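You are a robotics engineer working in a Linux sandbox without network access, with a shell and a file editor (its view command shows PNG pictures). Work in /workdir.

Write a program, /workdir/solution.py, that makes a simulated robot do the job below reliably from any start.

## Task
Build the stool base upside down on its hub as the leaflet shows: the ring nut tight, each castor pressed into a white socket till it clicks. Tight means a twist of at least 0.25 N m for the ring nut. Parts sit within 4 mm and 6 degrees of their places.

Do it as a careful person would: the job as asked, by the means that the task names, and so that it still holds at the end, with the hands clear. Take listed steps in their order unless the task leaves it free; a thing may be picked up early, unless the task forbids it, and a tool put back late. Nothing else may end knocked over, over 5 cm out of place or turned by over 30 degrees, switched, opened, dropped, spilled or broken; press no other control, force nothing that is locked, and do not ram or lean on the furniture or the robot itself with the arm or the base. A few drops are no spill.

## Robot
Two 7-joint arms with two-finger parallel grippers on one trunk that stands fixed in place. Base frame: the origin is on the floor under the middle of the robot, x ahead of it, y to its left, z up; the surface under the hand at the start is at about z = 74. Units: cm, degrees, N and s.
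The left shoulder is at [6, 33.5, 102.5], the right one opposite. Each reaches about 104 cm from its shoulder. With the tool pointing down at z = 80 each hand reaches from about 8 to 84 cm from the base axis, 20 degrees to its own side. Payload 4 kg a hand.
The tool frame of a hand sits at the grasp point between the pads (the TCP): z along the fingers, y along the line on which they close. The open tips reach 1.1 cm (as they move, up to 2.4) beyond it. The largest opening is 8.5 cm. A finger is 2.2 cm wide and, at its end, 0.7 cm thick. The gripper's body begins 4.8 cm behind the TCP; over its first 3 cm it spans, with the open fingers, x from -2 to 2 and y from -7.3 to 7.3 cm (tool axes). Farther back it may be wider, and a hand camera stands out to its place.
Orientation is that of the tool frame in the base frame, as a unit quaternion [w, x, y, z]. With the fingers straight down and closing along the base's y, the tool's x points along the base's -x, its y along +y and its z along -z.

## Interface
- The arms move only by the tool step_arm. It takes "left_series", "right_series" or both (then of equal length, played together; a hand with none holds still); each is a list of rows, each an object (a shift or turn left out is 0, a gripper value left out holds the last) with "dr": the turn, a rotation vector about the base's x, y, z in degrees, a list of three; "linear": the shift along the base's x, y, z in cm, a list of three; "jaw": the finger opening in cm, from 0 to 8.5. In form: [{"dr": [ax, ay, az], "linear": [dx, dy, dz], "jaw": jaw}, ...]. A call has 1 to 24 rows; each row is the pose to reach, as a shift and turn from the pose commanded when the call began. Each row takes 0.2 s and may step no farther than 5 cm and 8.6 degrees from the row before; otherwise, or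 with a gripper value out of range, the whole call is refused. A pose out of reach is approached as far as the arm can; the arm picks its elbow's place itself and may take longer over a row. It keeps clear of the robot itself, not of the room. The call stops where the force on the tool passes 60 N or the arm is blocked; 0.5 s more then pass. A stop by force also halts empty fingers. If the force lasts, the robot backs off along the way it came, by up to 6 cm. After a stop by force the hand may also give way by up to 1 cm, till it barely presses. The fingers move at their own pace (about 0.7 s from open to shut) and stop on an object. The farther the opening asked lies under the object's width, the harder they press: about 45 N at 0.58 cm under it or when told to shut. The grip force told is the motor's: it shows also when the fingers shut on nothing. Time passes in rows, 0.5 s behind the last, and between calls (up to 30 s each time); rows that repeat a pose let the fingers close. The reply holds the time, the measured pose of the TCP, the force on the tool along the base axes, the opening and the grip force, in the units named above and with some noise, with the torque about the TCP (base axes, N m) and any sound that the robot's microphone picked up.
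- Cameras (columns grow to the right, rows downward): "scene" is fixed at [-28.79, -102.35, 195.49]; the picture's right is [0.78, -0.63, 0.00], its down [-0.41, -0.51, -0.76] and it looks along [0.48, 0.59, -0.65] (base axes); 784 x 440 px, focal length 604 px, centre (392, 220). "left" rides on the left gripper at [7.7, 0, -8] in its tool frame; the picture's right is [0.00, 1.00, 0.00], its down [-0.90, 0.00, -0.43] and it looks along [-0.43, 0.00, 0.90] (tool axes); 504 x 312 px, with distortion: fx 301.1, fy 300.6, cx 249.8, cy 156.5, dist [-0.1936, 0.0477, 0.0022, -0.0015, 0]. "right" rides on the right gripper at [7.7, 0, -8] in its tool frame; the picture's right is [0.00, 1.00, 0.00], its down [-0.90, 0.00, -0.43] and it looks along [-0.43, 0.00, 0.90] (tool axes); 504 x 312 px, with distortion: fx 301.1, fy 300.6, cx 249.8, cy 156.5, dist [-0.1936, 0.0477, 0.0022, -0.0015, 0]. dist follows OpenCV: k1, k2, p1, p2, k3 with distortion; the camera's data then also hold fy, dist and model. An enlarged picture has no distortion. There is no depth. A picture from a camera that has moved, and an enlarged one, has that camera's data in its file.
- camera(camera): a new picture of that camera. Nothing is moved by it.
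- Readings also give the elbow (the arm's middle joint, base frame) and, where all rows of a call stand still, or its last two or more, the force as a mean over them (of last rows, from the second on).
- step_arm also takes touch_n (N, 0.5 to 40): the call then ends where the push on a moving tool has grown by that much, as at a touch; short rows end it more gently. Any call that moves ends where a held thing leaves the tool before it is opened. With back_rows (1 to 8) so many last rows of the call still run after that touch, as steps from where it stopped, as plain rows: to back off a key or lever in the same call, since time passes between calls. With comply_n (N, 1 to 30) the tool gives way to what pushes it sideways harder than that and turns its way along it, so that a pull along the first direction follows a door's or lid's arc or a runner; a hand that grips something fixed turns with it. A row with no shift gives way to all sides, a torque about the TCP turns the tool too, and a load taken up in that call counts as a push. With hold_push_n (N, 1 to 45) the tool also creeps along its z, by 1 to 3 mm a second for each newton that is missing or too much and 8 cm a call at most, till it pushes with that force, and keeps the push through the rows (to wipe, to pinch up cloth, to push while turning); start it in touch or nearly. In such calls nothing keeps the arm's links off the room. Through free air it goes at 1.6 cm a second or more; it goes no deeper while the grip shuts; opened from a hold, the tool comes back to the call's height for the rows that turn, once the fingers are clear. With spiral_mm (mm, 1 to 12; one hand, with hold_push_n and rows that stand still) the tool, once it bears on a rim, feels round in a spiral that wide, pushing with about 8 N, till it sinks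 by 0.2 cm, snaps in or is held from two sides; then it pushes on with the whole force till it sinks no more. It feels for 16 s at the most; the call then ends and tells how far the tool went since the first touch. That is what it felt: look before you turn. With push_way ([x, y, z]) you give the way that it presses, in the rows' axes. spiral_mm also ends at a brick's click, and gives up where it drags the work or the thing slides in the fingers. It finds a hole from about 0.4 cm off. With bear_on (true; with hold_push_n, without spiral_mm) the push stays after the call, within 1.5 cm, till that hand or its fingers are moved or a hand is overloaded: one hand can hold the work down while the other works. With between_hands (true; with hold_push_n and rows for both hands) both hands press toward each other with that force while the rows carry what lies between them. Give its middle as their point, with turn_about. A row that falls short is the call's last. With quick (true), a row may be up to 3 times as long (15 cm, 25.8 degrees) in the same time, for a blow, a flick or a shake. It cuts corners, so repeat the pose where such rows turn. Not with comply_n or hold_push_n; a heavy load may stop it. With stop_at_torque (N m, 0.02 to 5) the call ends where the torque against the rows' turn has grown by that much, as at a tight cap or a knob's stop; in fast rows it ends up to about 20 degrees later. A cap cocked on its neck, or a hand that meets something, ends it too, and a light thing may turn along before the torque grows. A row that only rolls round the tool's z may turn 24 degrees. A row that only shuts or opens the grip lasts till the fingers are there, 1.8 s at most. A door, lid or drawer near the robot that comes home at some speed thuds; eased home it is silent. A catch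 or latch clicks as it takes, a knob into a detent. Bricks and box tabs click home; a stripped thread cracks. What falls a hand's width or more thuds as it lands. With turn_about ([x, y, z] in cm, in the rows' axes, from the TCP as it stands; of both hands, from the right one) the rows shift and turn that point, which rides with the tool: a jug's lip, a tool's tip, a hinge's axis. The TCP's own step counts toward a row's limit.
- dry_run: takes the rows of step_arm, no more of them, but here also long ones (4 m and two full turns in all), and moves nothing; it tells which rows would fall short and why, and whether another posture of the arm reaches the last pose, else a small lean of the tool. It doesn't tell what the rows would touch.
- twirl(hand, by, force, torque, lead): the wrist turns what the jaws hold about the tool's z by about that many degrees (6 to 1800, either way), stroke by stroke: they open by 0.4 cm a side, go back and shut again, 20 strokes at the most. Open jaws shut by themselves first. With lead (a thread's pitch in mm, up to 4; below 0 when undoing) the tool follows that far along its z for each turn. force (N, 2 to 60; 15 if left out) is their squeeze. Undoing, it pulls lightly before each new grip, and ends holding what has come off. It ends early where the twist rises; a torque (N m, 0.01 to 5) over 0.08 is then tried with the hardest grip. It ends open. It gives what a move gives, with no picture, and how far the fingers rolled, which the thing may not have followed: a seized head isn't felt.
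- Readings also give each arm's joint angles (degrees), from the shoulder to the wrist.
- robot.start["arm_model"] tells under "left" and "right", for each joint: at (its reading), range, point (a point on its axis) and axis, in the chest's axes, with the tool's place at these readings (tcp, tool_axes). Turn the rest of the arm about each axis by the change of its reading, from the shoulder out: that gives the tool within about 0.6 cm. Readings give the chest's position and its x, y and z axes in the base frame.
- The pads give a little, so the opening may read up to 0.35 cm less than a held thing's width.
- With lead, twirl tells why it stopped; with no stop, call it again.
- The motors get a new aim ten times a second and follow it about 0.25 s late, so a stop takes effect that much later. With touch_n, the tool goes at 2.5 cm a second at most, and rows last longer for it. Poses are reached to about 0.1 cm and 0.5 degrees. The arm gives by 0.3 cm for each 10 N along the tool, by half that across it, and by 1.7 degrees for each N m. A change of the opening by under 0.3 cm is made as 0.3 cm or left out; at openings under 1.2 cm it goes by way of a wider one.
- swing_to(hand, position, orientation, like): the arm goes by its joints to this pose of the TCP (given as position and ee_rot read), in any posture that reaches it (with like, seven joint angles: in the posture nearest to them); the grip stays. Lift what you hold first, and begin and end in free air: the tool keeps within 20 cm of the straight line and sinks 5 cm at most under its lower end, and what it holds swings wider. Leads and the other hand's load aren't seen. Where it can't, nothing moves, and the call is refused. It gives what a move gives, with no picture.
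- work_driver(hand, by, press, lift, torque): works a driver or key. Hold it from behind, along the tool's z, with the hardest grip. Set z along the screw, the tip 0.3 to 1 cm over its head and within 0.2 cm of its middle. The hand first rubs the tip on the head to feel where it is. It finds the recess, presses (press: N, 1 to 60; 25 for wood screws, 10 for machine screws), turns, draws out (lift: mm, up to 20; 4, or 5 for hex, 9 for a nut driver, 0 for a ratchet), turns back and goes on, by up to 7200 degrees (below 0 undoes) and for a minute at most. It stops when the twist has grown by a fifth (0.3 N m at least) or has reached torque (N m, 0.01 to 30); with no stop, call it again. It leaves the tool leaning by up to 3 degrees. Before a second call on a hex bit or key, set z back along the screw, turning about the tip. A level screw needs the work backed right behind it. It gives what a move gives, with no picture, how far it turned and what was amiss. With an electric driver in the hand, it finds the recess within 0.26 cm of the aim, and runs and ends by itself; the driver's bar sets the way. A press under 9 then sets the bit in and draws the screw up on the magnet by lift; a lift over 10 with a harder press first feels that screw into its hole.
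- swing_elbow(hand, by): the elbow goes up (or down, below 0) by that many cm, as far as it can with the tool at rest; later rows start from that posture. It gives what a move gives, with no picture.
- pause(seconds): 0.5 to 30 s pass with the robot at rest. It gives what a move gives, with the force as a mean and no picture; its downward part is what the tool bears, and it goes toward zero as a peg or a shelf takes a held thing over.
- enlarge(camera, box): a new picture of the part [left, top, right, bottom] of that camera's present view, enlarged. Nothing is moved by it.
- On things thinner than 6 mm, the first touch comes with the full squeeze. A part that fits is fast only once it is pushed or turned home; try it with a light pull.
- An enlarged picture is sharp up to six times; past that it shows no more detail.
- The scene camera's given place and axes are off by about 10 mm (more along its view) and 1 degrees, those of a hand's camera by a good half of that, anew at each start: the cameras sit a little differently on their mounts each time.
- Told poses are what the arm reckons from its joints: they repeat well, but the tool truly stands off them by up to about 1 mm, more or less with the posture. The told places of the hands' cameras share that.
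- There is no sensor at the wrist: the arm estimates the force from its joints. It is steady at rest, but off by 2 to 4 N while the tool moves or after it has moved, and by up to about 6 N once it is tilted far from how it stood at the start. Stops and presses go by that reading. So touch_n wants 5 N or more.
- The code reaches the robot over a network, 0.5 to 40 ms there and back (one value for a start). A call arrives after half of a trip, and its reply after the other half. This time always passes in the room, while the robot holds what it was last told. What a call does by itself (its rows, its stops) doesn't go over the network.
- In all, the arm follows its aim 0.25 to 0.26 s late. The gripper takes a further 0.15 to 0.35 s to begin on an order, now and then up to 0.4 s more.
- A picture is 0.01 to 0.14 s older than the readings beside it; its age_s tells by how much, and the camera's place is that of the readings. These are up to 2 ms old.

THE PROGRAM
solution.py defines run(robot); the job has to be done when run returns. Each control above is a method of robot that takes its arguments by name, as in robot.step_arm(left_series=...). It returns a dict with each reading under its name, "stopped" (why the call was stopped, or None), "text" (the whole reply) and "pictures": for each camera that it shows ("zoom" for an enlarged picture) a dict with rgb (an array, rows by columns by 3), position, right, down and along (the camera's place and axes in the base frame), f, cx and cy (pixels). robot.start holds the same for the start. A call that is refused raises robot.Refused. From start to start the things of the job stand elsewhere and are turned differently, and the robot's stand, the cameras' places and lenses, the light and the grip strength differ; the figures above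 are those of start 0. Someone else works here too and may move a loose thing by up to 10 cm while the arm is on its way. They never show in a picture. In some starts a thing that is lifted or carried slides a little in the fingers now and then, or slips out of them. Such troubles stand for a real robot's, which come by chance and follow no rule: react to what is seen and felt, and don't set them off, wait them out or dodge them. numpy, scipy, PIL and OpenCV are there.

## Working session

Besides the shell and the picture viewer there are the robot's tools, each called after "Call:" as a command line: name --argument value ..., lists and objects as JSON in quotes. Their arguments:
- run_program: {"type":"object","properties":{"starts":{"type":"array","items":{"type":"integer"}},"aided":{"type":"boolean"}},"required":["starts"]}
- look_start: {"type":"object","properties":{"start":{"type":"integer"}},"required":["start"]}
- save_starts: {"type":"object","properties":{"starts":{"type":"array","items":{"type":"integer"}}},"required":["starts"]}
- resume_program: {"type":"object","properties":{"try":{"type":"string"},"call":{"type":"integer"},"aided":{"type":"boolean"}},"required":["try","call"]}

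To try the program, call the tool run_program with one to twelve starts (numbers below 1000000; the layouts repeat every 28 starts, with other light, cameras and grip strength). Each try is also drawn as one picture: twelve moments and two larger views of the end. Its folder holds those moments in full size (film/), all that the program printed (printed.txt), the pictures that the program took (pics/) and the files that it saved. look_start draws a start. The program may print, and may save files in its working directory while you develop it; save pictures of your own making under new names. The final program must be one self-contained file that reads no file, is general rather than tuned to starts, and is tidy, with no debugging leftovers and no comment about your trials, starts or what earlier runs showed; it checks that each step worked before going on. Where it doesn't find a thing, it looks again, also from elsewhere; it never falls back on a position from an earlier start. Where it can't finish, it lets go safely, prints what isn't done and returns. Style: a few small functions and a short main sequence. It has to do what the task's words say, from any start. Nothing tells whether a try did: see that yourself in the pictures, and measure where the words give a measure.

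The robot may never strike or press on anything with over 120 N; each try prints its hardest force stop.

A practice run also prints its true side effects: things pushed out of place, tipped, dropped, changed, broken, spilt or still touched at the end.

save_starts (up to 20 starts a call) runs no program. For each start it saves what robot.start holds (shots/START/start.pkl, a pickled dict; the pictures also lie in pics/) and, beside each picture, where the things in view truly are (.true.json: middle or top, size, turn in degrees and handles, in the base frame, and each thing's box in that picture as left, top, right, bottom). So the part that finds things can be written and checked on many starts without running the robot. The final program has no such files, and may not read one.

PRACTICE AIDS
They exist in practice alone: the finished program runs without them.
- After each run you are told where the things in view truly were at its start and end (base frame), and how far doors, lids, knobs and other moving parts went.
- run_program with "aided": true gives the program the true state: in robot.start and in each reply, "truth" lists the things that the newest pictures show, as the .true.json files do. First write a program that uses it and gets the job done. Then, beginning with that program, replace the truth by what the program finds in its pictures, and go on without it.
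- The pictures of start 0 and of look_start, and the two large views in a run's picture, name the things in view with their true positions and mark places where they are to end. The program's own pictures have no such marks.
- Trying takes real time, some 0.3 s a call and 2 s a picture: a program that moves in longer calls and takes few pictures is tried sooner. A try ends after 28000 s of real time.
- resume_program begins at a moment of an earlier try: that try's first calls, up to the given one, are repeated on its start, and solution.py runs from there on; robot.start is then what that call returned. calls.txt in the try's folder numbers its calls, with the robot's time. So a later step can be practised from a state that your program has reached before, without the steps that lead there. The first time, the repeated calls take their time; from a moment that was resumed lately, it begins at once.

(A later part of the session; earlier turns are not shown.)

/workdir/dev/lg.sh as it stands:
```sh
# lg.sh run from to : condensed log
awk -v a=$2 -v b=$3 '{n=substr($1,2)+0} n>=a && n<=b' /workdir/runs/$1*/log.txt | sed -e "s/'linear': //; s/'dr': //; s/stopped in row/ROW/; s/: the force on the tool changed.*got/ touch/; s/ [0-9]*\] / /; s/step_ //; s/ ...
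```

```bash
cd /workdir
grep -il click runs/021*/log.txt; grep -ih "click\|sound\|thud\|micro" runs/021*/log.txt | grep -v TROUBLE | cut -c1-400 | head -20; ls runs/021_start7 | grep -v "view\|state" | head -30
```

```text
runs/021_start0/log.txt
runs/021_start1/log.txt
runs/021_start2/log.txt
runs/021_start6/log.txt
runs/021_start7/log.txt
[168 270s 419] l step_ 5 {'linear': [0.0, 0.0, 14.08], 'dr': [0.0, 0.0, 0.0]}  -> [56.3  34.99 94.9 ] g 0.0 F [ 0.2 -1.5 -0.3] q  heard: thud | stopped in row 4 (left hand): the held thing left the tool; the commanded pose is now the measured one
[203 332s 490] l step_ 7 {'linear': [0.01, -0.03, 6.57], 'dr': [0.0, -0.13, -0.07]}  -> [56.09 34.34 85.02] g 0.0 F [ 0.  -0.5  1.3] q  heard: thud | stopped in row 7 (left hand): the held thing left the tool; the commanded pose is now the measured one
[1028 1434s 2511] r swing 0   -> [ 58.63 -13.17  98.24] g 2.37 F [2.2 1.1 2.8] q [  4  30  -4  86 -30  56  83] heard: thud | stopped (right hand): the held thing left the tool; the commanded pose is now the measured one
[1025 1398s 2324] r swing 0   -> [ 69.95 -28.41  99.14] g 0.0 F [0.3 2.7 0.6] q [  4  48   0  43   0  87 -72] heard: thud | stopped (right hand): the held thing left the tool; the commanded pose is now the measured one
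[1213 1703s 2842] l swing 0   -> [ 56.17 -14.92  98.27] g 1.28 F [ 0.3  1.7 -1.2] q [ 35  50   2  45 -23  77 -42] heard: thud | stopped (left hand): the held thing left the tool; the commanded pose is now the measured one
[1296 1872s 3072] r step_ 5 {'linear': [0.0, 0.0, 14.79], 'dr': [0.0, 0.0, 0.0]}  -> [ 58.57 -19.89  96.18] g 3.07 F [ 0.4  0.5 -1.3] q  heard: thud | stopped in row 5 (right hand): the held thing left the tool; the commanded pose is now the measured one
[824 1146s 1851] r step_ 5 {'linear': [0.0, 0.0, 15.44], 'dr': [0.0, 0.0, 0.0]}  -> [ 54.65 -52.37  99.03] g 3.08 F [ 0.3 -0.3  0.9] q  heard: thud | stopped in row 5 (right hand): the held thing left the tool; the commanded pose is now the measured one
[1430 2047s 3011] r step_ 6 {'linear': [-0.04, 0.0, -18.11], 'dr': [0.11, 0.05, -0.0]}  -> [ 64.61 -26.88  98.13] g 2.88 F [ 1.5 -2.1  1.8] q  heard: thud | stopped in row 1 (right hand): the held thing left the tool; the commanded pose is now the measured one
[921 1250s 2066] r swing 0   -> [ 67.35 -13.43 100.42] g 0.4 F [ 1.3 -0.6 -1.7] q [ 21  35   0  67   6  60 -23] heard: thud | stopped (right hand): the held thing left the tool; the commanded pose is now the measured one
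calls.txt
film
film.png
fits.pkl
log.txt
pics
printed.txt
solution.py
```

```bash
cd /workdir; bash dev/lg.sh 021_start7 915 975 200
```

```text
[918 1283s track inspect castor [918] sup 0.87 moved [-0.05 0.3 -0.02] [-1.2 1.9 -2.4]
[918 1283s stem False [0. 0. 0.]
[919 1286s r 1 {'jaw': 5.6} -> [57.85 -8.9 84.08] g 5.64 F [ 2.1 -0.6 -0.3] q 
[920 1286s r 1 {[-0.06, 0.29, -2.91], [-1.2, 1.9, -2.59]} -> [57.81 -8.63 81.16] g 5.64 F [ 0.8 -2.6 0. ] q 
[921 1288s r 7 {[-0.02, 0.02, -3.49], [0.05, 0.05, -0.13]} {'touch_n': 12} -> [57.81 -8.62 77.69] g 5.64 F [ 1. 1.8 -0.1] q 
[922 1290s r 1 {'jaw': 0.0} -> [57.81 -8.61 77.68] g 4.2 F [0.9 1.6 0.2] q 
[923 1292s r 7 {[-0.02, -0.0, 6.49], [0.04, -0.05, 0.23]} -> [57.77 -8.62 84.23] g 4.2 F [-0.1 0. -2.2] q 
[924 1294s r 5 {[0.0, 0.0, 14.77], [0.0, 0.0, 0.0]} -> [57.7 -8.6 99.03] g 4.2 F [ 1. -1.7 -3.5] q 
[924 1294s REFUSED [ 10. 28. -41. 104. 74. 49. -96.] [ 34. 58. 0. 45. 27. 29. 146.] True
[925 1301s r swing 0 -> [71.5 -0.09 95.83] g 4.2 F [ 1. -1.3 -2.8] q [ 22 43 -20 74 50 39 25] 
[926 1308s r swing 0 -> [84.43 11.15 98.99] g 4.2 F [ 0.1 -0.3 -0.6] q [ 33 58 -2 45 29 29 145] 
[927 1309s r 3 {[0.01, 0.02, -8.81], [-0.31, -0.07, 0.2]} -> [84.42 11.27 90.21] g 4.2 F [ 1. -0.6 -2.7] q 
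[934 1311s track register socket [932, 934] sup 0.82 moved [ 0.02 -0.02 -0.02] [ 0. -0. -0.]
[934 1311s fit register socket [932] sup 0.82 moved [-0.03 -0. 0. ] [-0. -0. -0.]
[934 1311s fit register socket [934] sup 0.77 moved [0.02 0. 0.01] [-0. -0. 0.]
[934 1311s track in_fingers castor [932, 934] sup 0.78 moved [ 0.04 0.03 -0.1 ] [-0.3 0.9 -0.5]
[934 1311s stem True [0. 0. 0.]
[935 1315s r 1 {[-0.03, -0.11, -2.41], [0.49, -0.88, -0.01]} -> [84.46 11.21 88.09] g 4.2 F [ 0.9 0.9 -2.2] q 
[936 1316s r 1 {[-0.05, -0.09, -0.34], [0.1, -0.06, 0.0]} -> [84.39 10.99 87.45] g 4.2 F [-0.4 0.4 -2.4] q 
[937 1316s r 1 {[0.02, 0.13, 0.3], [0.24, -0.3, 0.05]} -> [84.41 11.15 87.75] g 4.2 F [ 0.9 -0.5 -3.4] q 
[944 1318s track register socket [942, 944] sup 0.84 moved [ 0.02 0. -0.01] [ 0. 0. -0.]
[944 1318s fit register socket [942] sup 0.88 moved [-0.03 0.01 0. ] [-0. -0. -0.]
[944 1318s fit register socket [944] sup 0.79 moved [ 0.01 -0. 0.01] [-0. 0. 0.]
[944 1318s track in_fingers castor [942, 944] sup 0.76 moved [ 0.03 0.02 -0. ] [-0.1 0.4 -0. ]
[944 1318s stem True [0. 0. 0.]
[944 1318s lined up castor [86.39 11.78 81.7 ] r[ -0.1 0.6 -162.9]
[945 1324s r 12 {[-0.02, -0.04, -2.91], [0.03, 0.03, 0.0]} {'touch_n': 10} -> [84.41 11.17 85.2 ] g 4.2 F [-0.1 0.7 1.6] q 
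[945 1324s lower castor r 0.17 [-0.1 0.7 1.6]
[946 1325s r 1 {[0.0, 0.0, -0.3]} -> [84.42 11.17 85.19] g 4.2 F [-1.5 -0.1 4.2] q 
[947 1326s r 1 {[-0.02, -0.01, -0.3]} -> [84.43 11.18 85.18] g 4.2 F [-3.1 -0.8 6.9] q 
[948 1326s r 1 {[-0.04, -0.02, -0.3]} -> [84.42 11.19 85.17] g 4.2 F [-2.4 -1.1 8.2] q 
[949 1327s r 1 {[-0.03, -0.03, -0.3]} -> [84.42 11.18 85.16] g 4.2 F [-3.2 -0.5 10.6] q 
[950 1328s r 1 {[-0.05, -0.02, -0.3]} -> [84.41 11.18 85.16] g 4.2 F [-4.7 -1.4 13.2] q 
[951 1329s r 1 {[-0.07, -0.03, -0.3]} -> [84.39 11.18 85.13] g 4.2 F [-3.1 -0.9 14.9] q 
[952 1329s r 1 {[-0.04, -0.02, -0.3]} -> [84.39 11.17 85.09] g 4.2 F [-4.5 -1.5 17.1] q 
[953 1330s r 1 {[-0.07, -0.03, -0.3]} -> [84.36 11.14 85.04] g 4.2 F [-3.4 -1.8 18.9] q heard: snap | 
[954 1331s r 1 {[-0.05, -0.04, -0.3]} -> [84.38 11.14 85.04] g 4.2 F [-4. -1.8 21.3] q 
[955 1332s r 1 {[-0.06, -0.04, -0.3]} -> [84.38 11.14 85.03] g 4.2 F [-4.3 -2.7 23.5] q 
[956 1333s r 1 {[-0.06, -0.05, -0.3]} -> [84.4 11.12 85.06] g 4.2 F [-1. 0.9 1.4] q ROW 1 (right hand): the arm was blocked; the commanded pose is now the measured one
[956 1333s TROUBLE no click
[957 1334s r 1 {'jaw': 5.5} -> [84.42 11.22 84.93] g 5.48 F [ 0.5 1.1 -2.1] q 
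[958 1335s r 4 {[0.0, 0.0, 6.5], [0.0, 0.0, 0.0]} -> [84.42 11.1 91.45] g 5.48 F [-0.7 1. -2.5] q 
[959 1336s r 1 {'jaw': 8.5} -> [84.45 11.14 91.42] g 8.48 F [-1.9 -0.3 -1.3] q 
[966 1339s track inspect castor [964, 966] sup 0.68 moved [0.01 0.07 0.03] [-0.7 1. 0.1]
[966 1339s FETCH castor
[966 1339s plan castor [ 58.82 -30.39 79.78] 24 0.5s ('5.7', 'right', array([73.66, 30.01, 81.75]), 'lean 44 44')
[966 1339s plan castor [ 52.4 -37.8 76.13] 24 0.2s ('6.0', 'right', array([73.66, 30.01, 81.75]), 'lean 37 60')
[966 1339s plan castor [ 62.41 -22.21 76.97] 24 0.5s ('5.5', 'right', array([73.66, 30.01, 81.75]), 'lean 45 52')
[966 1339s plan castor [ 66.76 -36.85 76.06] 24 0.2s None
[967 1342s r 3 {[0.0, 0.0, 7.57], [0.0, 0.0, 0.0]} -> [84.53 11.16 99.03] g 8.48 F [ 1.2 1.6 -2.3] q 
[968 1346s r swing 0 -> [ 62.01 -21.7 99.07] g 8.48 F [ 0. -0.5 -0.3] q [34 33 0 90 53 61 72] 
[969 1348s r 5 {[-0.04, -0.04, -14.97], [-0.17, 0.04, -0.22]} -> [ 61.97 -21.78 84.05] g 8.48 F [ 1.1 0.1 -1. ] q 
[974 1349s track inspect castor [974] sup 0.89 moved [-0.07 -0.02 -0. ] [ 2.9 2.2 -0.5]
[974 1349s stem False [0. 0. 0.]
[974 1349s plan castor [ 58.82 -30.39 79.78] 24 0.4s ('5.7', 'right', array([73.66, 30.01, 81.75]), 'lean 44 44')
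[974 1349s plan castor [ 52.4 -37.8 76.13] 24 0.2s ('6.0', 'right', array([73.66, 30.01, 81.75]), 'lean 37 60')
[974 1349s plan castor [ 62.33 -22.23 76.96] 24 0.3s ('8.2', 'right', array([73.66, 30.01, 81.75]), 'lean 34 60')
[974 1349s plan castor [ 66.76 -36.85 76.06] 24 0.1s None
[975 1352s r 5 {[0.0, 0.0, 14.97], [0.0, 0.0, 0.0]} -> [ 61.88 -21.86 99.03] g 8.48 F [ 2.7 -2. -2.8] q 
```

```bash
cd /workdir; for s in 0 1 2 3 4 5 6 7; do echo == $s; grep "heard" runs/021_start$s/log.txt | sed -e "s/'linear': //; s/'dr': //; s/stopped in row/ROW/; s/  */ /g; s/; the commanded.*//" | cut -c1-190; done
```

```text
== 0
[168 270s 419] l step_ 5 {[0.0, 0.0, 14.08], [0.0, 0.0, 0.0]} -> [56.3 34.99 94.9 ] g 0.0 F [ 0.2 -1.5 -0.3] q heard: thud | ROW 4 (left hand): the held thing left the tool
[203 332s 490] l step_ 7 {[0.01, -0.03, 6.57], [0.0, -0.13, -0.07]} -> [56.09 34.34 85.02] g 0.0 F [ 0. -0.5 1.3] q heard: thud | ROW 7 (left hand): the held thing left the tool
[922 1312s 2063] l step_ 1 {[-0.07, 0.01, -0.3]} -> [84.62 8.6 84.85] g 4.2 F [-3.9 3.6 17.4] q heard: snap | 
[1073 1497s 2435] r step_ 1 {[-0.05, -0.03, -0.3]} -> [ 72.66 -13.02 84.99] g 4.2 F [-4.2 -1.7 25.8] q heard: snap | 
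[1135 1557s 2589] r step_ 1 {[-0.03, -0.05, -0.3]} -> [53.28 16.48 84.82] g 4.2 F [-3.2 -7.1 29.8] q heard: snap | 
[1216 1669s 2841] r step_ 1 {[-0.02, -0.04, -0.3]} -> [53.11 -5.38 85.29] g 4.2 F [-0.6 -4.1 26.2] q heard: snap | 
[1256 1708s 2953] r step_ 7 {[-0.01, -0.06, 6.49], [-0.1, -0.24, -0.1]} -> [52.83 -4.76 92.57] g 4.2 F [ 0.2 0.2 -1.6] q heard: pop | 
[1297 1762s 3150] r step_ 5 {[-0.52, -0.12, -0.97], [0.48, -0.57, -0.58]} {'touch_n': 10} -> [53.32 -3.77 86.05] g 4.2 F [ 1.1 -0.4 2.3] q heard: snap | ROW 5 (right hand): the force on the 
[1341 1817s 3276] l step_ 7 {[0.04, -0.02, 6.56], [0.23, -0.28, 0.04]} -> [53.41 -3.84 92.23] g 4.2 F [-0.5 -0.5 -1.4] q heard: pop | 
[1473 1968s 3538] l step_ 1 {[-0.01, 0.01, -0.3]} -> [53.05 -1.79 85.78] g 4.2 F [-4.3 -0.4 20. ] q heard: snap | 
[1518 2017s 3647] l step_ 7 {[-0.04, -0.01, 6.55], [0.14, -0.06, 0.04]} -> [52.6 -2.05 92.66] g 4.2 F [ 0.1 0.7 -0.7] q heard: pop | 
[1666 2226s 3994] l step_ 1 {[-0.01, 0.0, -0.3]} -> [52.78 -1.44 85.82] g 4.2 F [-0.7 1. 14.1] q heard: snap | 
== 1
[789 1100s 1887] r step_ 1 {[-0.07, -0.02, -0.3]} -> [85.01 10.31 84.99] g 4.22 F [-6.2 -1.7 27.1] q heard: snap | 
[923 1308s 2215] r step_ 1 {[-0.06, -0.05, -0.3]} -> [71.68 29.04 84.7 ] g 4.22 F [-3.1 -5.7 25.7] q heard: snap | 
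[995 1385s 2410] r step_ 1 {[-0.05, -0.01, -0.3]} -> [70.8 -4.24 85.05] g 4.22 F [-0.5 -3.3 27.8] q heard: snap | 
[1028 1434s 2511] r swing 0 -> [ 58.63 -13.17 98.24] g 2.37 F [2.2 1.1 2.8] q [ 4 30 -4 86 -30 56 83] heard: thud | stopped (right hand): the held thing left the tool
[1143 1616s 2860] r step_ 1 {[-0.05, -0.03, -0.3]} -> [52.26 24.17 85.3 ] g 4.22 F [-2.9 -4.3 33.6] q heard: snap | 
== 2
[824 1108s 1814] r step_ 1 {[-0.09, -0.02, -0.3]} -> [84.83 0.04 85.59] g 4.19 F [-8. -2.6 22.3] q heard: snap | 
[910 1231s 2009] r step_ 1 {[-0.05, -0.04, -0.3]} -> [72.65 18.27 85.1 ] g 4.19 F [-5.1 -3.1 14.6] q heard: snap | 
[988 1349s 2196] r step_ 1 {[-0.08, -0.02, -0.3]} -> [ 72.59 -18.47 84.99] g 4.19 F [-3.7 -2.9 19. ] q heard: snap | 
[1025 1398s 2324] r swing 0 -> [ 69.95 -28.41 99.14] g 0.0 F [0.3 2.7 0.6] q [ 4 48 0 43 0 87 -72] heard: thud | stopped (right hand): the held thing left the tool
[1132 1578s 2596] l step_ 1 {[-0.03, 0.03, -0.3]} -> [53.11 15.68 84.82] g 4.19 F [-3.2 2.9 28.6] q heard: snap | 
[1213 1703s 2842] l swing 0 -> [ 56.17 -14.92 98.27] g 1.28 F [ 0.3 1.7 -1.2] q [ 35 50 2 45 -23 77 -42] heard: thud | stopped (left hand): the held thing left the tool
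[1296 1872s 3072] r step_ 5 {[0.0, 0.0, 14.79], [0.0, 0.0, 0.0]} -> [ 58.57 -19.89 96.18] g 3.07 F [ 0.4 0.5 -1.3] q heard: thud | ROW 5 (right hand): the held thing left the tool
[1355 1961s 3208] r step_ 1 {[-0.04, -0.03, -0.3]} -> [ 53.06 -10.27 85.09] g 4.19 F [-0.6 -2.4 30.2] q heard: snap | 
[1394 1999s 3312] r step_ 7 {[0.06, -0.02, 6.58], [-0.23, 0.15, 0.33]} -> [52.9 -9.44 92.73] g 4.19 F [ 0.9 -0.7 1.1] q heard: pop | 
[1419 2025s 3378] r step_ 1 {[-0.06, -0.04, -0.3]} -> [52.77 -8.37 85.34] g 4.19 F [-3.9 -4.5 32. ] q heard: snap | 
[1467 2095s 3499] r step_ 7 {[0.06, 0.07, 6.53], [0.36, 0.37, -0.22]} -> [53.04 -7.88 92.5 ] g 4.24 F [0. 0.1 0.1] q heard: pop | 
[1575 2262s 3754] r step_ 1 {[-0.01, -0.02, -0.3]} -> [ 52.13 -10.79 85.65] g 4.19 F [ 0.2 -2.6 23.5] q heard: snap | 
== 3
== 4
== 5
[824 1146s 1851] r step_ 5 {[0.0, 0.0, 15.44], [0.0, 0.0, 0.0]} -> [ 54.65 -52.37 99.03] g 3.08 F [ 0.3 -0.3 0.9] q heard: thud | ROW 5 (right hand): the held thing left the tool
[1430 2047s 3011] r step_ 6 {[-0.04, 0.0, -18.11], [0.11, 0.05, -0.0]} -> [ 64.61 -26.88 98.13] g 2.88 F [ 1.5 -2.1 1.8] q heard: thud | ROW 1 (right hand): the held thing left the tool
== 6
[828 1137s 1867] l step_ 1 {[-0.06, 0.02, -0.3]} -> [87.11 11.54 85.41] g 4.19 F [-7.2 0.5 22.3] q heard: snap | 
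[891 1217s 2022] r step_ 1 {[-0.05, -0.05, -0.3]} -> [71.99 28.28 85.12] g 4.19 F [-7. -3.5 21.9] q heard: snap | 
[921 1250s 2066] r swing 0 -> [ 67.35 -13.43 100.42] g 0.4 F [ 1.3 -0.6 -1.7] q [ 21 35 0 67 6 60 -23] heard: thud | stopped (right hand): the held thing left the tool
[1020 1417s 2338] l step_ 1 {[-0.07, 0.02, -0.3]} -> [71.45 -4.96 85.04] g 4.19 F [-10. 4.7 33.2] q heard: snap | 
[1129 1583s 2602] r step_ 1 {[-0.03, -0.04, -0.3]} -> [50.41 23.67 85.3 ] g 4.19 F [-5.8 -4.4 20.4] q heard: snap | 
[1261 1807s 2968] l step_ 1 {[-0.0, 0.0, -0.3]} -> [50.06 0.16 84.95] g 4.19 F [-5.3 3.8 21.2] q heard: snap | 
== 7
[953 1330s 2152] r step_ 1 {[-0.07, -0.03, -0.3]} -> [84.36 11.14 85.04] g 4.2 F [-3.4 -1.8 18.9] q heard: snap | 
[1088 1475s 2486] r step_ 1 {[-0.05, -0.02, -0.3]} -> [72.69 -8.28 85. ] g 4.2 F [-3.4 -2. 21. ] q heard: snap | 
[1150 1539s 2637] r step_ 1 {[-0.03, -0.03, -0.3]} -> [49.54 23.94 85.36] g 4.2 F [-4.4 -5.7 23.7] q heard: snap | 
[1242 1678s 2899] l step_ 1 {[-0.05, -0.01, -0.3]} -> [49.95 1.18 84.98] g 4.2 F [-4.5 1.4 21.7] q heard: snap | 
```

```bash
cd /workdir; grep -h "hold_push" runs/01[5-9]*/log.txt runs/020*/log.txt runs/021*/log.txt | sed -e "s/'linear': //; s/'dr': //; s/stopped in row/ROW/; s/  */ /g" | cut -c1-420 | head -20; echo; bash dev/lg.sh 021_start7 1015 1040 160 | grep -v "fit\|track"; bash dev/lg.sh 021_start0 968 992 160 | grep -v "fit\|track"
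```

```text
[744 1157s 562] r step_ 10 {} {'hold_push_n': 20, 'push_way': [0, 0, -1]} -> [72.01 19.8 87.14] g 4.19 F [-7. -5. 18.7] q 
[749 1162s 591] r step_ 10 {} {'hold_push_n': 27, 'push_way': [0, 0, -1]} -> [72.11 19.93 87.11] g 4.19 F [-6.7 -5.4 26.5] q 
[754 1167s 624] r step_ 10 {} {'hold_push_n': 34, 'push_way': [0, 0, -1]} -> [72.2 20.04 87.11] g 4.19 F [-2.3 -1.2 4.8] q stops so far: 1 | ROW 10 (right hand): the arm was blocked; the commanded pose is now the measured one
[759 1172s 651] r step_ 10 {} {'hold_push_n': 40, 'push_way': [0, 0, -1]} -> [72.63 20.38 84.08] g 4.19 F [-6.3 -6.1 27.2] q stops so far: 1
[764 1177s 681] r step_ 10 {} {'hold_push_n': 45, 'push_way': [0, 0, -1]} -> [73.07 20.66 83.78] g 4.19 F [-2.4 -3.2 3.5] q stops so far: 2 | ROW 10 (right hand): the arm was blocked; the commanded pose is now the measured one
[27 62s 76] l step_ 20 {} {'hold_push_n': 45, 'push_way': [0, 0, -1]} -> [85.43 2.64 80.67] g 0.0 F [-1. 1.3 1.4] q stops so far: 2 | ROW 20 (left hand): the arm was blocked; the commanded pose is now the measured one
[49 103s 134] l step_ 20 {} {'hold_push_n': 45, 'push_way': [0, 0, -1]} -> [84.55 2.94 80.28] g 0.0 F [-1.8 0.8 1.6] q stops so far: 4 | ROW 20 (left hand): the arm was blocked; the commanded pose is now the measured one
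[71 142s 187] l step_ 20 {} {'hold_push_n': 45, 'push_way': [0, 0, -1]} -> [72.48 20.38 81.27] g 0.0 F [-18. 5.2 45.6] q stops so far: 5, the hardest at 108 N
[91 178s 232] l step_ 20 {} {'hold_push_n': 45, 'push_way': [0, 0, -1]} -> [50.92 11.59 80.48] g 0.0 F [-6.4 6.3 44.2] q stops so far: 5, the hardest at 108 N
[1296 1760s 3142] r step_ 2 {} {'hold_push_n': 10, 'spiral_mm': 3, 'push_way': [0, 0, -1]} -> [53.33 -3.73 86.24] g 4.2 F [ 0.5 -1.4 5.7] q the right tool went since the first touch: [0.25, 0.07, -0.04] | 
[1470 1966s 3524] l step_ 2 {} {'hold_push_n': 10, 'spiral_mm': 3, 'push_way': [0, 0, -1]} -> [53.12 -1.71 85.93] g 4.2 F [-1.8 -2.4 3.1] q the left tool went since the first touch: [0.01, -0.14, -1.74] | ROW 2 (left hand): it sank and bears again, or is held from two sides; the commanded pose is now the measured one
[419 530s 836] l step_ 2 {} {'hold_push_n': 10, 'spiral_mm': 3, 'push_way': [0, 0, -1]} -> [69.69 8.56 79.02] g 3.01 F [-0.1 2.2 -0.4] q the left tool went since the first touch: [0.03, 0.38, -3.38] | ROW 2 (left hand): it sank and bears again, or is held from two sides; the commanded pose is now the measured one
[314 458s 727] l step_ 2 {} {'hold_push_n': 10, 'spiral_mm': 3, 'push_way': [0, 0, -1]} -> [69.81 3.85 79.07] g 3.0 F [0.2 0.1 5.6] q the left tool went since the first touch: [0.06, 0.02, -0.03] | 

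[1015 1395s stem True [0. 0. 0.]
[1016 1400s r 1 {[0.02, 0.03, -0.01], [1.44, 1.88, 0.01]} -> [74.31 30.26 87.74] g 4.24 F [-0.7 1. -2. ] q 
[1026 1403s stem True [0. 0. 0.]
[1026 1403s lined up castor [73.76 29.99 81.75] r[ 0.4 -0. 41.3]
[1027 1411s r 13 {[-0.06, -0.01, -3.02], [0.4, 0.09, 0.01]} {'touch_n': 10} -> [74.24 30.27 85.23] g 4.24 F [-1.6 -1.4 2.1] q 
[1027 1411s lower castor r 0.16 [-1.6 -1.4 2.1]
[1028 1412s r 1 {[0.0, 0.0, -0.3]} -> [74.24 30.26 85.22] g 4.24 F [-2.2 -1.3 4. ] q 
[1029 1412s r 1 {[-0.01, 0.0, -0.3]} -> [74.24 30.26 85.21] g 4.24 F [-3.3 -2.1 6.2] q 
[1030 1413s r 1 {[-0.03, -0.01, -0.3]} -> [74.24 30.26 85.19] g 4.24 F [-4.2 -3.1 7.9] q 
[1031 1414s r 1 {[-0.04, -0.03, -0.3]} -> [74.25 30.27 85.18] g 4.24 F [-5.6 -4.4 10.3] q 
[1032 1414s r 1 {[-0.06, -0.05, -0.3]} -> [74.24 30.27 85.19] g 4.24 F [-3.8 -3.4 12.4] q 
[1033 1415s r 1 {[-0.03, -0.03, -0.3]} -> [74.24 30.28 85.18] g 4.24 F [-4.9 -4.3 14.7] q 
[1034 1416s r 1 {[-0.05, -0.04, -0.3]} -> [74.25 30.27 85.17] g 4.24 F [-4.8 -4. 16.5] q 
[1035 1416s r 1 {[-0.05, -0.04, -0.3]} -> [74.24 30.27 85.15] g 4.24 F [-3.9 -3.3 17.8] q 
[1036 1417s r 1 {[-0.03, -0.03, -0.3]} -> [74.25 30.31 85.09] g 4.24 F [-4.6 -4.2 19.8] q 
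[1037 1418s r 1 {[-0.04, -0.04, -0.3]} -> [74.25 30.29 85.16] g 4.2 F [-1.9 -1.6 -1. ] q ROW 1 (right hand): the arm was blocked; the commanded pose is now the 
[1037 1418s TROUBLE no click
[1038 1420s r 1 {'jaw': 5.5} -> [74.29 30.37 84.95] g 5.48 F [ 0.7 -0.6 -3.6] q 
[1039 1421s r 4 {[0.0, 0.0, 6.5], [0.0, 0.0, 0.0]} -> [74.29 30.34 91.44] g 5.48 F [ 1. -0.3 -3.7] q 
[1040 1422s r 1 {'jaw': 8.5} -> [74.29 30.34 91.44] g 8.48 F [ 0.9 -0.4 -3.6] q 
[977 1371s stem True [0. 0. 0.]
[977 1371s lined up castor [73.86 24.84 81.54] r[-0.2 -0.1 56.1]
[978 1378s r 12 {[0.01, -0.06, -2.95], [0.1, -0.17, 0.0]} {'touch_n': 10} -> [74.15 25.55 85.22] g 4.24 F [-1.8 -1. 4.6] q 
[978 1378s lower castor r 0.12 [-1.8 -1. 4.6]
[979 1379s r 1 {[0.0, 0.0, -0.3]} -> [74.16 25.54 85.2 ] g 4.24 F [-2.8 -1.8 6.2] q 
[980 1380s r 1 {[-0.01, -0.01, -0.3]} -> [74.16 25.53 85.2 ] g 4.24 F [-2.8 -1.3 8.3] q 
[981 1380s r 1 {[-0.01, -0.0, -0.3]} -> [74.16 25.54 85.19] g 4.24 F [-3.1 -2.4 10.6] q 
[982 1381s r 1 {[-0.02, -0.02, -0.3]} -> [74.17 25.55 85.18] g 4.2 F [-4.4 -3.5 13. ] q 
[983 1382s r 1 {[-0.04, -0.04, -0.3]} -> [74.17 25.55 85.17] g 4.2 F [-4.1 -2.6 15.3] q 
[984 1383s r 1 {[-0.03, -0.02, -0.3]} -> [74.18 25.55 85.19] g 4.2 F [-5.1 -3.5 17.8] q 
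[985 1383s r 1 {[-0.05, -0.04, -0.3]} -> [74.18 25.55 85.17] g 4.2 F [-5.1 -3.2 19.8] q 
[986 1384s r 1 {[-0.05, -0.03, -0.3]} -> [74.21 25.56 85.15] g 4.2 F [-6.6 -4.4 22. ] q 
[987 1385s r 1 {[-0.07, -0.05, -0.3]} -> [74.2 25.58 85.11] g 4.2 F [-6.6 -4.2 23.9] q 
[988 1386s r 1 {[-0.07, -0.05, -0.3]} -> [74.18 25.58 85.09] g 4.2 F [-5.2 -3.5 25.2] q 
[989 1387s r 1 {[-0.05, -0.04, -0.3]} -> [74.18 25.57 85.13] g 4.2 F [-1.2 -0.5 1.8] q ROW 1 (right hand): the arm was blocked; the commanded pose is now the me
[989 1387s TROUBLE no click
[990 1388s r 1 {'jaw': 5.5} -> [74.26 25.64 84.91] g 5.49 F [-0.1 0.2 -0.4] q 
[991 1389s r 4 {[0.0, 0.0, 6.5], [0.0, 0.0, 0.0]} -> [74.22 25.59 91.5 ] g 5.49 F [-1.3 1. -0.9] q 
[992 1391s r 1 {'jaw': 8.5} -> [74.21 25.59 91.45] g 8.52 F [-0.9 1.1 -0.3] q 
```

```bash
cd /workdir; for s in 0 1 2 3 5 6 7; do echo == $s; grep -n "twirl\|ring nut" runs/021_start$s/log.txt | grep -v "register\|spot\|plan\|FETCH\|in_fingers" | sed -e "s/'linear': //; s/'dr': //; s/stopped in row/ROW/; s/  */ /g; s/; the commanded.*//; s/{'by.*}//" | cut -c1-330; done
```

```text
== 0
370:[573 812s 1151] track inspect ring nut [573] sup 0.97 moved [ 0. 0.05 -0.07] [-0.2 -0.1 -0. ]
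388:[598 835s 1190] lined up ring nut [67.49 6.99 81.92] r[ 0. 0. 29.9]
390:[599 838s 1195] lower ring nut r -0.22 [ 0.8 0.3 -0.3]
394:[609 844s 1205] track inspect ring nut [607, 609] sup 0.87 moved [ 0.01 0.01 -0.07] [ 0. -0.4 -0.2]
401:[616 927s 1401] l twirl 0  -> [67.51 7.04 82.75] g 7.68 F [ 1.7 0.8 -0.2] q fingers rolled: 720.0 | strokes: 5 | 
404:[625 932s 1409] track screw_nut ring nut [623, 625] sup 0.96 moved [ 0.02 0.02 -0.44] [0.1 0.5 0.6]
405:[632 935s 1415] track inspect ring nut [630, 632] sup 0.96 moved [0.03 0.03 0.23] [0.1 0.2 0. ]
406:[632 935s 1415] TROUBLE screw_nut: the ring nut isn't tight
413:[641 999s 1566] l twirl 0  -> [67.56 7.03 82.9 ] g 7.64 F [-0.2 -0.9 0.9] q fingers rolled: 361.0 | strokes: 5 | the twist at the wrist rose to the torque asked for
416:[650 1003s 1573] track screw_nut ring nut [648, 650] sup 0.83 moved [ 0.04 0.01 -0.23] [ -0.3 -0.8 -12. ]
417:[657 1007s 1580] track inspect ring nut [655, 657] sup 0.88 moved [0.08 0.04 0.01] [ 0.2 -0.5 0. ]
== 1
258:[427 552s 885] track inspect ring nut [427] sup 0.97 moved [ 0.06 0.03 -0.14] [-0.5 -0.1 -1. ]
283:[452 574s 922] lined up ring nut [67.5 12. 81.9] r[ 0. 0. 73.6]
285:[453 578s 930] lower ring nut r -0.18 [-0.4 -1.2 5.7]
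289:[463 584s 941] track inspect ring nut [461, 463] sup 0.76 moved [-0.04 0.08 0.07] [0.1 0.4 0.8]
296:[470 675s 1139] l twirl 0  -> [67.47 11.98 82.7 ] g 7.4 F [-0.1 1.2 -0.2] q fingers rolled: 750.0 | strokes: 5 | 
299:[479 680s 1147] track screw_nut ring nut [477, 479] sup 0.42 moved [-0. -0.07 -0.55] [-0.4 0.9 -2.3]
300:[486 684s 1153] track inspect ring nut [484, 486] sup 0.37 moved [0.09 0.02 0.06] [-3.9 1. -0.4]
301:[486 684s 1153] TROUBLE screw_nut: the ring nut doesn't sit in its place
308:[495 738s 1291] l twirl 0  -> [67.41 11.95 82.93] g 7.44 F [ 0.6 0.2 -0.5] q fingers rolled: 336.0 | strokes: 4 | the twist at the wrist rose to the torque asked for
311:[504 743s 1300] track screw_nut ring nut [502, 504] sup 0.79 moved [-0.02 -0.14 0.1 ] [ -0.8 -0.3 -11.6]
312:[511 746s 1306] track inspect ring nut [509, 511] sup 0.82 moved [-0.04 -0.14 0.1 ] [-0.9 -0.3 -0.5]
== 2
289:[477 604s 920] track inspect ring nut [477] sup 0.98 moved [-0.06 -0.11 0.03] [ 0.5 -0.3 0.3]
307:[502 626s 954] lined up ring nut [67.46 2.16 81.95] r[ 0. 0. -28.6]
309:[503 630s 961] lower ring nut r -0.23 [ 0. -1.7 -0.1]
313:[513 636s 971] track inspect ring nut [511, 513] sup 0.79 moved [-0.05 -0.01 0. ] [-0.1 0.2 -0.4]
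320:[520 720s 1148] l twirl 0  -> [67.5 2.15 82.8 ] g 7.68 F [ 1.2 0.8 -0.6] q fingers rolled: 730.0 | strokes: 5 | 
323:[529 726s 1156] track screw_nut ring nut [527, 529] sup 0.63 moved [ 0.11 -0.02 -0.55] [ 0.3 0. -9.7]
324:[536 729s 1161] track inspect ring nut [534, 536] sup 0.61 moved [ 0.08 -0.03 0.17] [-0.1 0.1 -0.4]
325:[536 729s 1161] TROUBLE screw_nut: the ring nut isn't tight
332:[545 784s 1290] l twirl 0  -> [67.47 2.12 83.05] g 7.52 F [ 0.9 0.9 -1.2] q fingers rolled: 332.0 | strokes: 4 | the twist at the wrist rose to the torque asked for
335:[554 788s 1298] track screw_nut ring nut [552, 554] sup 0.63 moved [ 0. 0.04 -0.17] [-0.4 0.3 -4.9]
336:[561 792s 1304] track inspect ring nut [559, 561] sup 0.61 moved [ 0.09 0.03 -0.05] [-0.1 -0.3 -0.3]
== 3
378:[585 709s 1084] track inspect ring nut [585] sup 0.97 moved [-0.06 0.06 0.01] [-0.1 -0.3 0.6]
396:[610 733s 1121] lined up ring nut [67.49 2.01 81.93] r[ 0. 0. 30.7]
398:[611 736s 1128] lower ring nut r -0.28 [-2.3 -1.4 1.2]
402:[621 742s 1138] track inspect ring nut [619, 621] sup 0.63 moved [-0.03 0.06 0.02] [ 0. -1.4 -0.2]
409:[628 827s 1328] l twirl 0  -> [67.58 2.02 82.71] g 7.69 F [-0.1 2.4 0.9] q fingers rolled: 730.0 | strokes: 5 | 
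412:[637 832s 1335] track screw_nut ring nut [635, 637] sup 0.55 moved [ 0.09 -0.06 -0.63] [ 1.8 -0.8 -9.4]
413:[644 836s 1342] track inspect ring nut [642, 644] sup 0.69 moved [-0.04 0.02 0.03] [ 0.2 -0.4 -0.9]
414:[644 836s 1342] TROUBLE screw_nut: the ring nut isn't tight
421:[653 891s 1476] l twirl 0  -> [67.52 2.03 82.94] g 7.49 F [0.6 0.8 0.4] q fingers rolled: 332.0 | strokes: 4 | the twist at the wrist rose to the torque asked for
424:[662 895s 1484] track screw_nut ring nut [660, 662] sup 0.56 moved [ 0.07 -0.03 -0.05] [-0.4 0.3 -5. ]
425:[669 899s 1490] track inspect ring nut [667, 669] sup 0.57 moved [ 0.03 -0. -0.02] [-0.2 -0. -0. ]
== 5
293:[485 639s 987] track inspect ring nut [485] sup 0.98 moved [ 0.03 -0. 0.01] [-0.1 -0.1 -0.2]
309:[508 662s 1022] lined up ring nut [67.53 -2.9 82.03] r[ 0. 0. -0.1]
311:[509 665s 1028] lower ring nut r -0.25 [-1.7 -1.8 1.7]
315:[519 671s 1038] track inspect ring nut [517, 519] sup 0.73 moved [-0.02 0.05 -0.07] [-0.2 0.4 -0.2]
321:[525 760s 1265] r twirl 0  -> [67.47 -2.98 82.8 ] g 7.68 F [-0.7 -2.1 0.9] q fingers rolled: 1030.0 | strokes: 6 | 
324:[534 764s 1273] track screw_nut ring nut [532, 534] sup 0.70 moved [-0.03 -0.01 -0.73] [ -0.1 0.7 -10.6]
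325:[541 768s 1280] track inspect ring nut [539, 541] sup 0.70 moved [-0.05 0.04 -0.07] [ 0. 1.2 -0. ]
326:[541 768s 1280] TROUBLE screw_nut: the ring nut isn't tight
334:[551 811s 1348] r twirl 0  -> [67.53 -2.95 83.26] g 7.56 F [ 1. -0.8 0.2] q fingers rolled: 41.0 | strokes: 2 | the twist at the wrist rose to the torque asked for
337:[560 816s 1355] track screw_nut ring nut [558, 560] sup 0.66 moved [-0.01 0.04 -0.02] [-0.3 0.2 2.3]
338:[567 820s 1362] track inspect ring nut [565, 567] sup 0.65 moved [-0.07 0.08 -0.09] [-0.2 0.4 0.2]
== 6
263:[429 563s 835] track inspect ring nut [429] sup 0.97 moved [-0.04 -0.11 -0.1 ] [-0.3 -0.1 -0.2]
281:[454 586s 870] lined up ring nut [67.55 11.98 81.95] r[ 0. 0. 45.2]
283:[455 590s 877] lower ring nut r -0.24 [ 1.6 -0.7 -0.9]
287:[465 596s 888] track inspect ring nut [463, 465] sup 0.94 moved [ 0.07 -0.08 -0.08] [ 0.1 -0.5 0.2]
294:[472 688s 1086] l twirl 0  -> [67.46 12.04 82.92] g 7.39 F [-1.9 1.3 -0.2] q fingers rolled: 750.0 | strokes: 5 | 
297:[481 692s 1093] track screw_nut ring nut [479, 481] sup 0.44 moved [-0.04 0.1 -0.54] [-0.3 -0.4 12.6]
298:[488 696s 1100] track inspect ring nut [486, 488] sup 0.62 moved [0.01 0.03 0.12] [-0.1 -1.3 11.4]
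299:[488 696s 1100] TROUBLE screw_nut: the ring nut isn't tight
306:[497 749s 1229] l twirl 0  -> [67.45 12.08 82.98] g 7.39 F [-1.1 1.4 -0.5] q fingers rolled: 336.0 | strokes: 4 | the twist at the wrist rose to the torque asked for
309:[506 756s 1238] track screw_nut ring nut [504, 506] sup 0.91 moved [-0.07 0.02 -0.26] [ 0.1 0.9 21.9]
310:[513 759s 1244] track inspect ring nut [511, 513] sup 0.94 moved [-0.06 0.05 -0.14] [ 0.4 -0. 0.3]
== 7
326:[529 681s 1016] track inspect ring nut [529] sup 0.97 moved [-0. -0.04 -0.1 ] [ 0.2 -0. 0.3]
345:[555 709s 1058] lined up ring nut [67.45 12.07 81.96] r[ 0. 0. -60.1]
347:[556 712s 1065] lower ring nut r -0.24 [-1.6 -1.1 -1.1]
351:[566 718s 1075] track inspect ring nut [564, 566] sup 0.81 moved [-0.05 0.07 0.01] [0.1 0.2 0.1]
358:[573 802s 1273] l twirl 0  -> [67.55 12. 82.7 ] g 7.68 F [ 0.6 -1.4 0.7] q fingers rolled: 760.0 | strokes: 5 | 
361:[582 807s 1282] track screw_nut ring nut [580, 582] sup 0.55 moved [ 0.01 -0.05 -0.47] [-0.1 -0.8 13.1]
362:[589 810s 1289] track inspect ring nut [587, 589] sup 0.60 moved [-0.01 -0.03 0.29] [-0.2 -1.2 4. ]
363:[589 810s 1289] TROUBLE screw_nut: the ring nut isn't tight
370:[598 864s 1418] l twirl 0  -> [67.45 12.04 83.17] g 7.6 F [ 2.2 -1.3 -0.3] q fingers rolled: 326.0 | strokes: 4 | the twist at the wrist rose to the torque asked for
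373:[607 868s 1426] track screw_nut ring nut [605, 607] sup 0.34 moved [ 0.03 0.05 -0.33] [-0.2 0.3 -5.3]
374:[614 872s 1432] track inspect ring nut [612, 614] sup 0.38 moved [ 0.04 0.04 -0.02] [-1.4 0.8 -2.8]
375:[614 872s 1432] TROUBLE screw_nut: the ring nut doesn't sit in its place
382:[623 909s 1492] l twirl 0  -> [67.59 12.08 83.18] g 7.44 F [ 1.6 -1.5 -0.1] q fingers rolled: 2.0 | strokes: 2 | the twist at the wrist rose to the torque asked for
385:[632 914s 1501] track screw_nut ring nut [630, 632] sup 0.34 moved [-0.03 0.07 0.02] [ 0.1 0.8 -11.7]
386:[639 917s 1507] track inspect ring nut [637, 639] sup 0.44 moved [-0.07 0.08 0. ] [ 0.5 0.8 -9. ]
387:[639 917s 1507] TROUBLE screw_nut: the ring nut doesn't sit in its place
394:[648 949s 1551] l twirl 0  -> [67.45 12. 83.14] g 7.48 F [ 1.7 -1.3 -0.6] q fingers rolled: 2.0 | strokes: 2 | the twist at the wrist rose to the torque asked for
397:[657 954s 1559] track screw_nut ring nut [655, 657] sup 0.50 moved [-0.05 -0.07 0.11] [ -0.5 0.8 -11. ]
398:[664 957s 1564] track inspect ring nut [662, 664] sup 0.64 moved [ 0.03 -0.06 -0.02] [-1. -0.9 -4.4]
```

```bash
cd /workdir/dev; cat vw.py; cat t_tr.py | head -40; python3 vw.py 021_start7 ../v/a.png 612 614 612r 614r
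```

```text
"""usage: vw.py run out n1 n2 ... : draws views with the fits made in them"""
from lib import *
SH={k.name:k.shape for k in KINDS};SH['hub']=HUB
def folder(r): return glob.glob('/workdir/runs/%s*'%r)[0] if not os.path.isdir(r) else r
def getview(r,n):
    d=pickle.load(open(folder(r)+'/view%04d.pkl'%n,'rb'));h=FH(d['hand']);h.pose,h.gap,h.mount=d['pose'],d['gap'],d['mount']
    v=View(h,[{**t,'rgb':cv2.imdecode(t['rgb'],1)} for t in d['tiles']]);v.n=n;return v
def getfits(r):
    f=open(folder(r)+'/fits.pkl','rb');out=[]
    while True:
        try: out.append(pickle.load(f))
        except Exception: return out
if __name__=='__main__':
    r=sys.argv[1];F=getfits(r);ims=[];labs=[]
    for a in sys.argv[3:]:
        n=int(a.rstrip('r'));v=getview(r,n);items=[]
        if not a.endswith('r'):
            last={}
            for f in F:
                for m,cam in f['views']:
                    if m==n and f['name'] in SH and (f['name'] not in last or f['who']!='inspect' or f['sup']>last[f['name']][0]['sup']): last[f['name']]=(f,cam)
            for f,cam in last.values(): items.append((SH[f['name']],v.camera@inv(cam)@f['T'],(0,255,0) if f['name']!='hub' else (0,128,255)))
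        im=draw(v,items);s=640/im.shape[1];ims.append(cv2.resize(im,None,fx=s,fy=s,interpolation=cv2.INTER_AREA));labs.append(a)
    grid(ims,2 if len(ims)<5 else 3,sys.argv[2],labs,1 if len(ims)<5 else .8)
from vw import *
def others_of(f,hub): return [(s,hub@T) for s,T in JIG]+[(SH[n],T) for n,T in f['others'] if n!='other']
def views_of(r,f):
    vs=[]
    for n,cam in f['views']:
        v=getview(r,n);v.told=cam@inv(v.hand.mount);vs.append(v)
    if len(vs)>1: vs[1].screens+=[*vs[0].screens,(WRIST,vs[0].tool)]
    return vs
def hub_of(r): return pickle.load(open(sorted(glob.glob(folder(r)+'/state*.pkl'))[0],'rb'))['hub']
if __name__=='__main__':
    r='016';F=getfits(r);hub=hub_of(r);ims=[]
    for f in F:
        if f['name']=='leg' and len(f['views'])==2: trust=(.4,.4,.1,.1,.1,.1)
        elif f['name']=='socket' and f['who']=='inspect': trust=(.3,.3,.1,1,1,1);f['T0']=pose(f['T0'][:3,3])
        elif f['name']=='socket' and f['who']=='line_up': trust=(.4,.2,.4,1,8,1)
        else: continue
        vs=views_of(r,f);t=time.time();T,s=track(SH[f['name']],f['T0'],vs,others_of(f,hub),trust,vs[0].tool if f['who']=='line_up' and f['name']=='socket' else np.eye(4))
        print(f['n'],f['name'],'%.2f %.2f'%(f['sup'],s),(T-f['T0'])[:3,3],turn_between(f['T0'],T),'%.2fs'%(time.time()-t))
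        if f['n']!=430:
          for v in vs: im=draw(v,[(SH[f['name']],T)]);sc=512/im.shape[1];ims.append(cv2.resize(im,None,fx=sc,fy=sc,interpolation=cv2.INTER_AREA))
    grid(ims,3,'/workdir/v/a.png')
```

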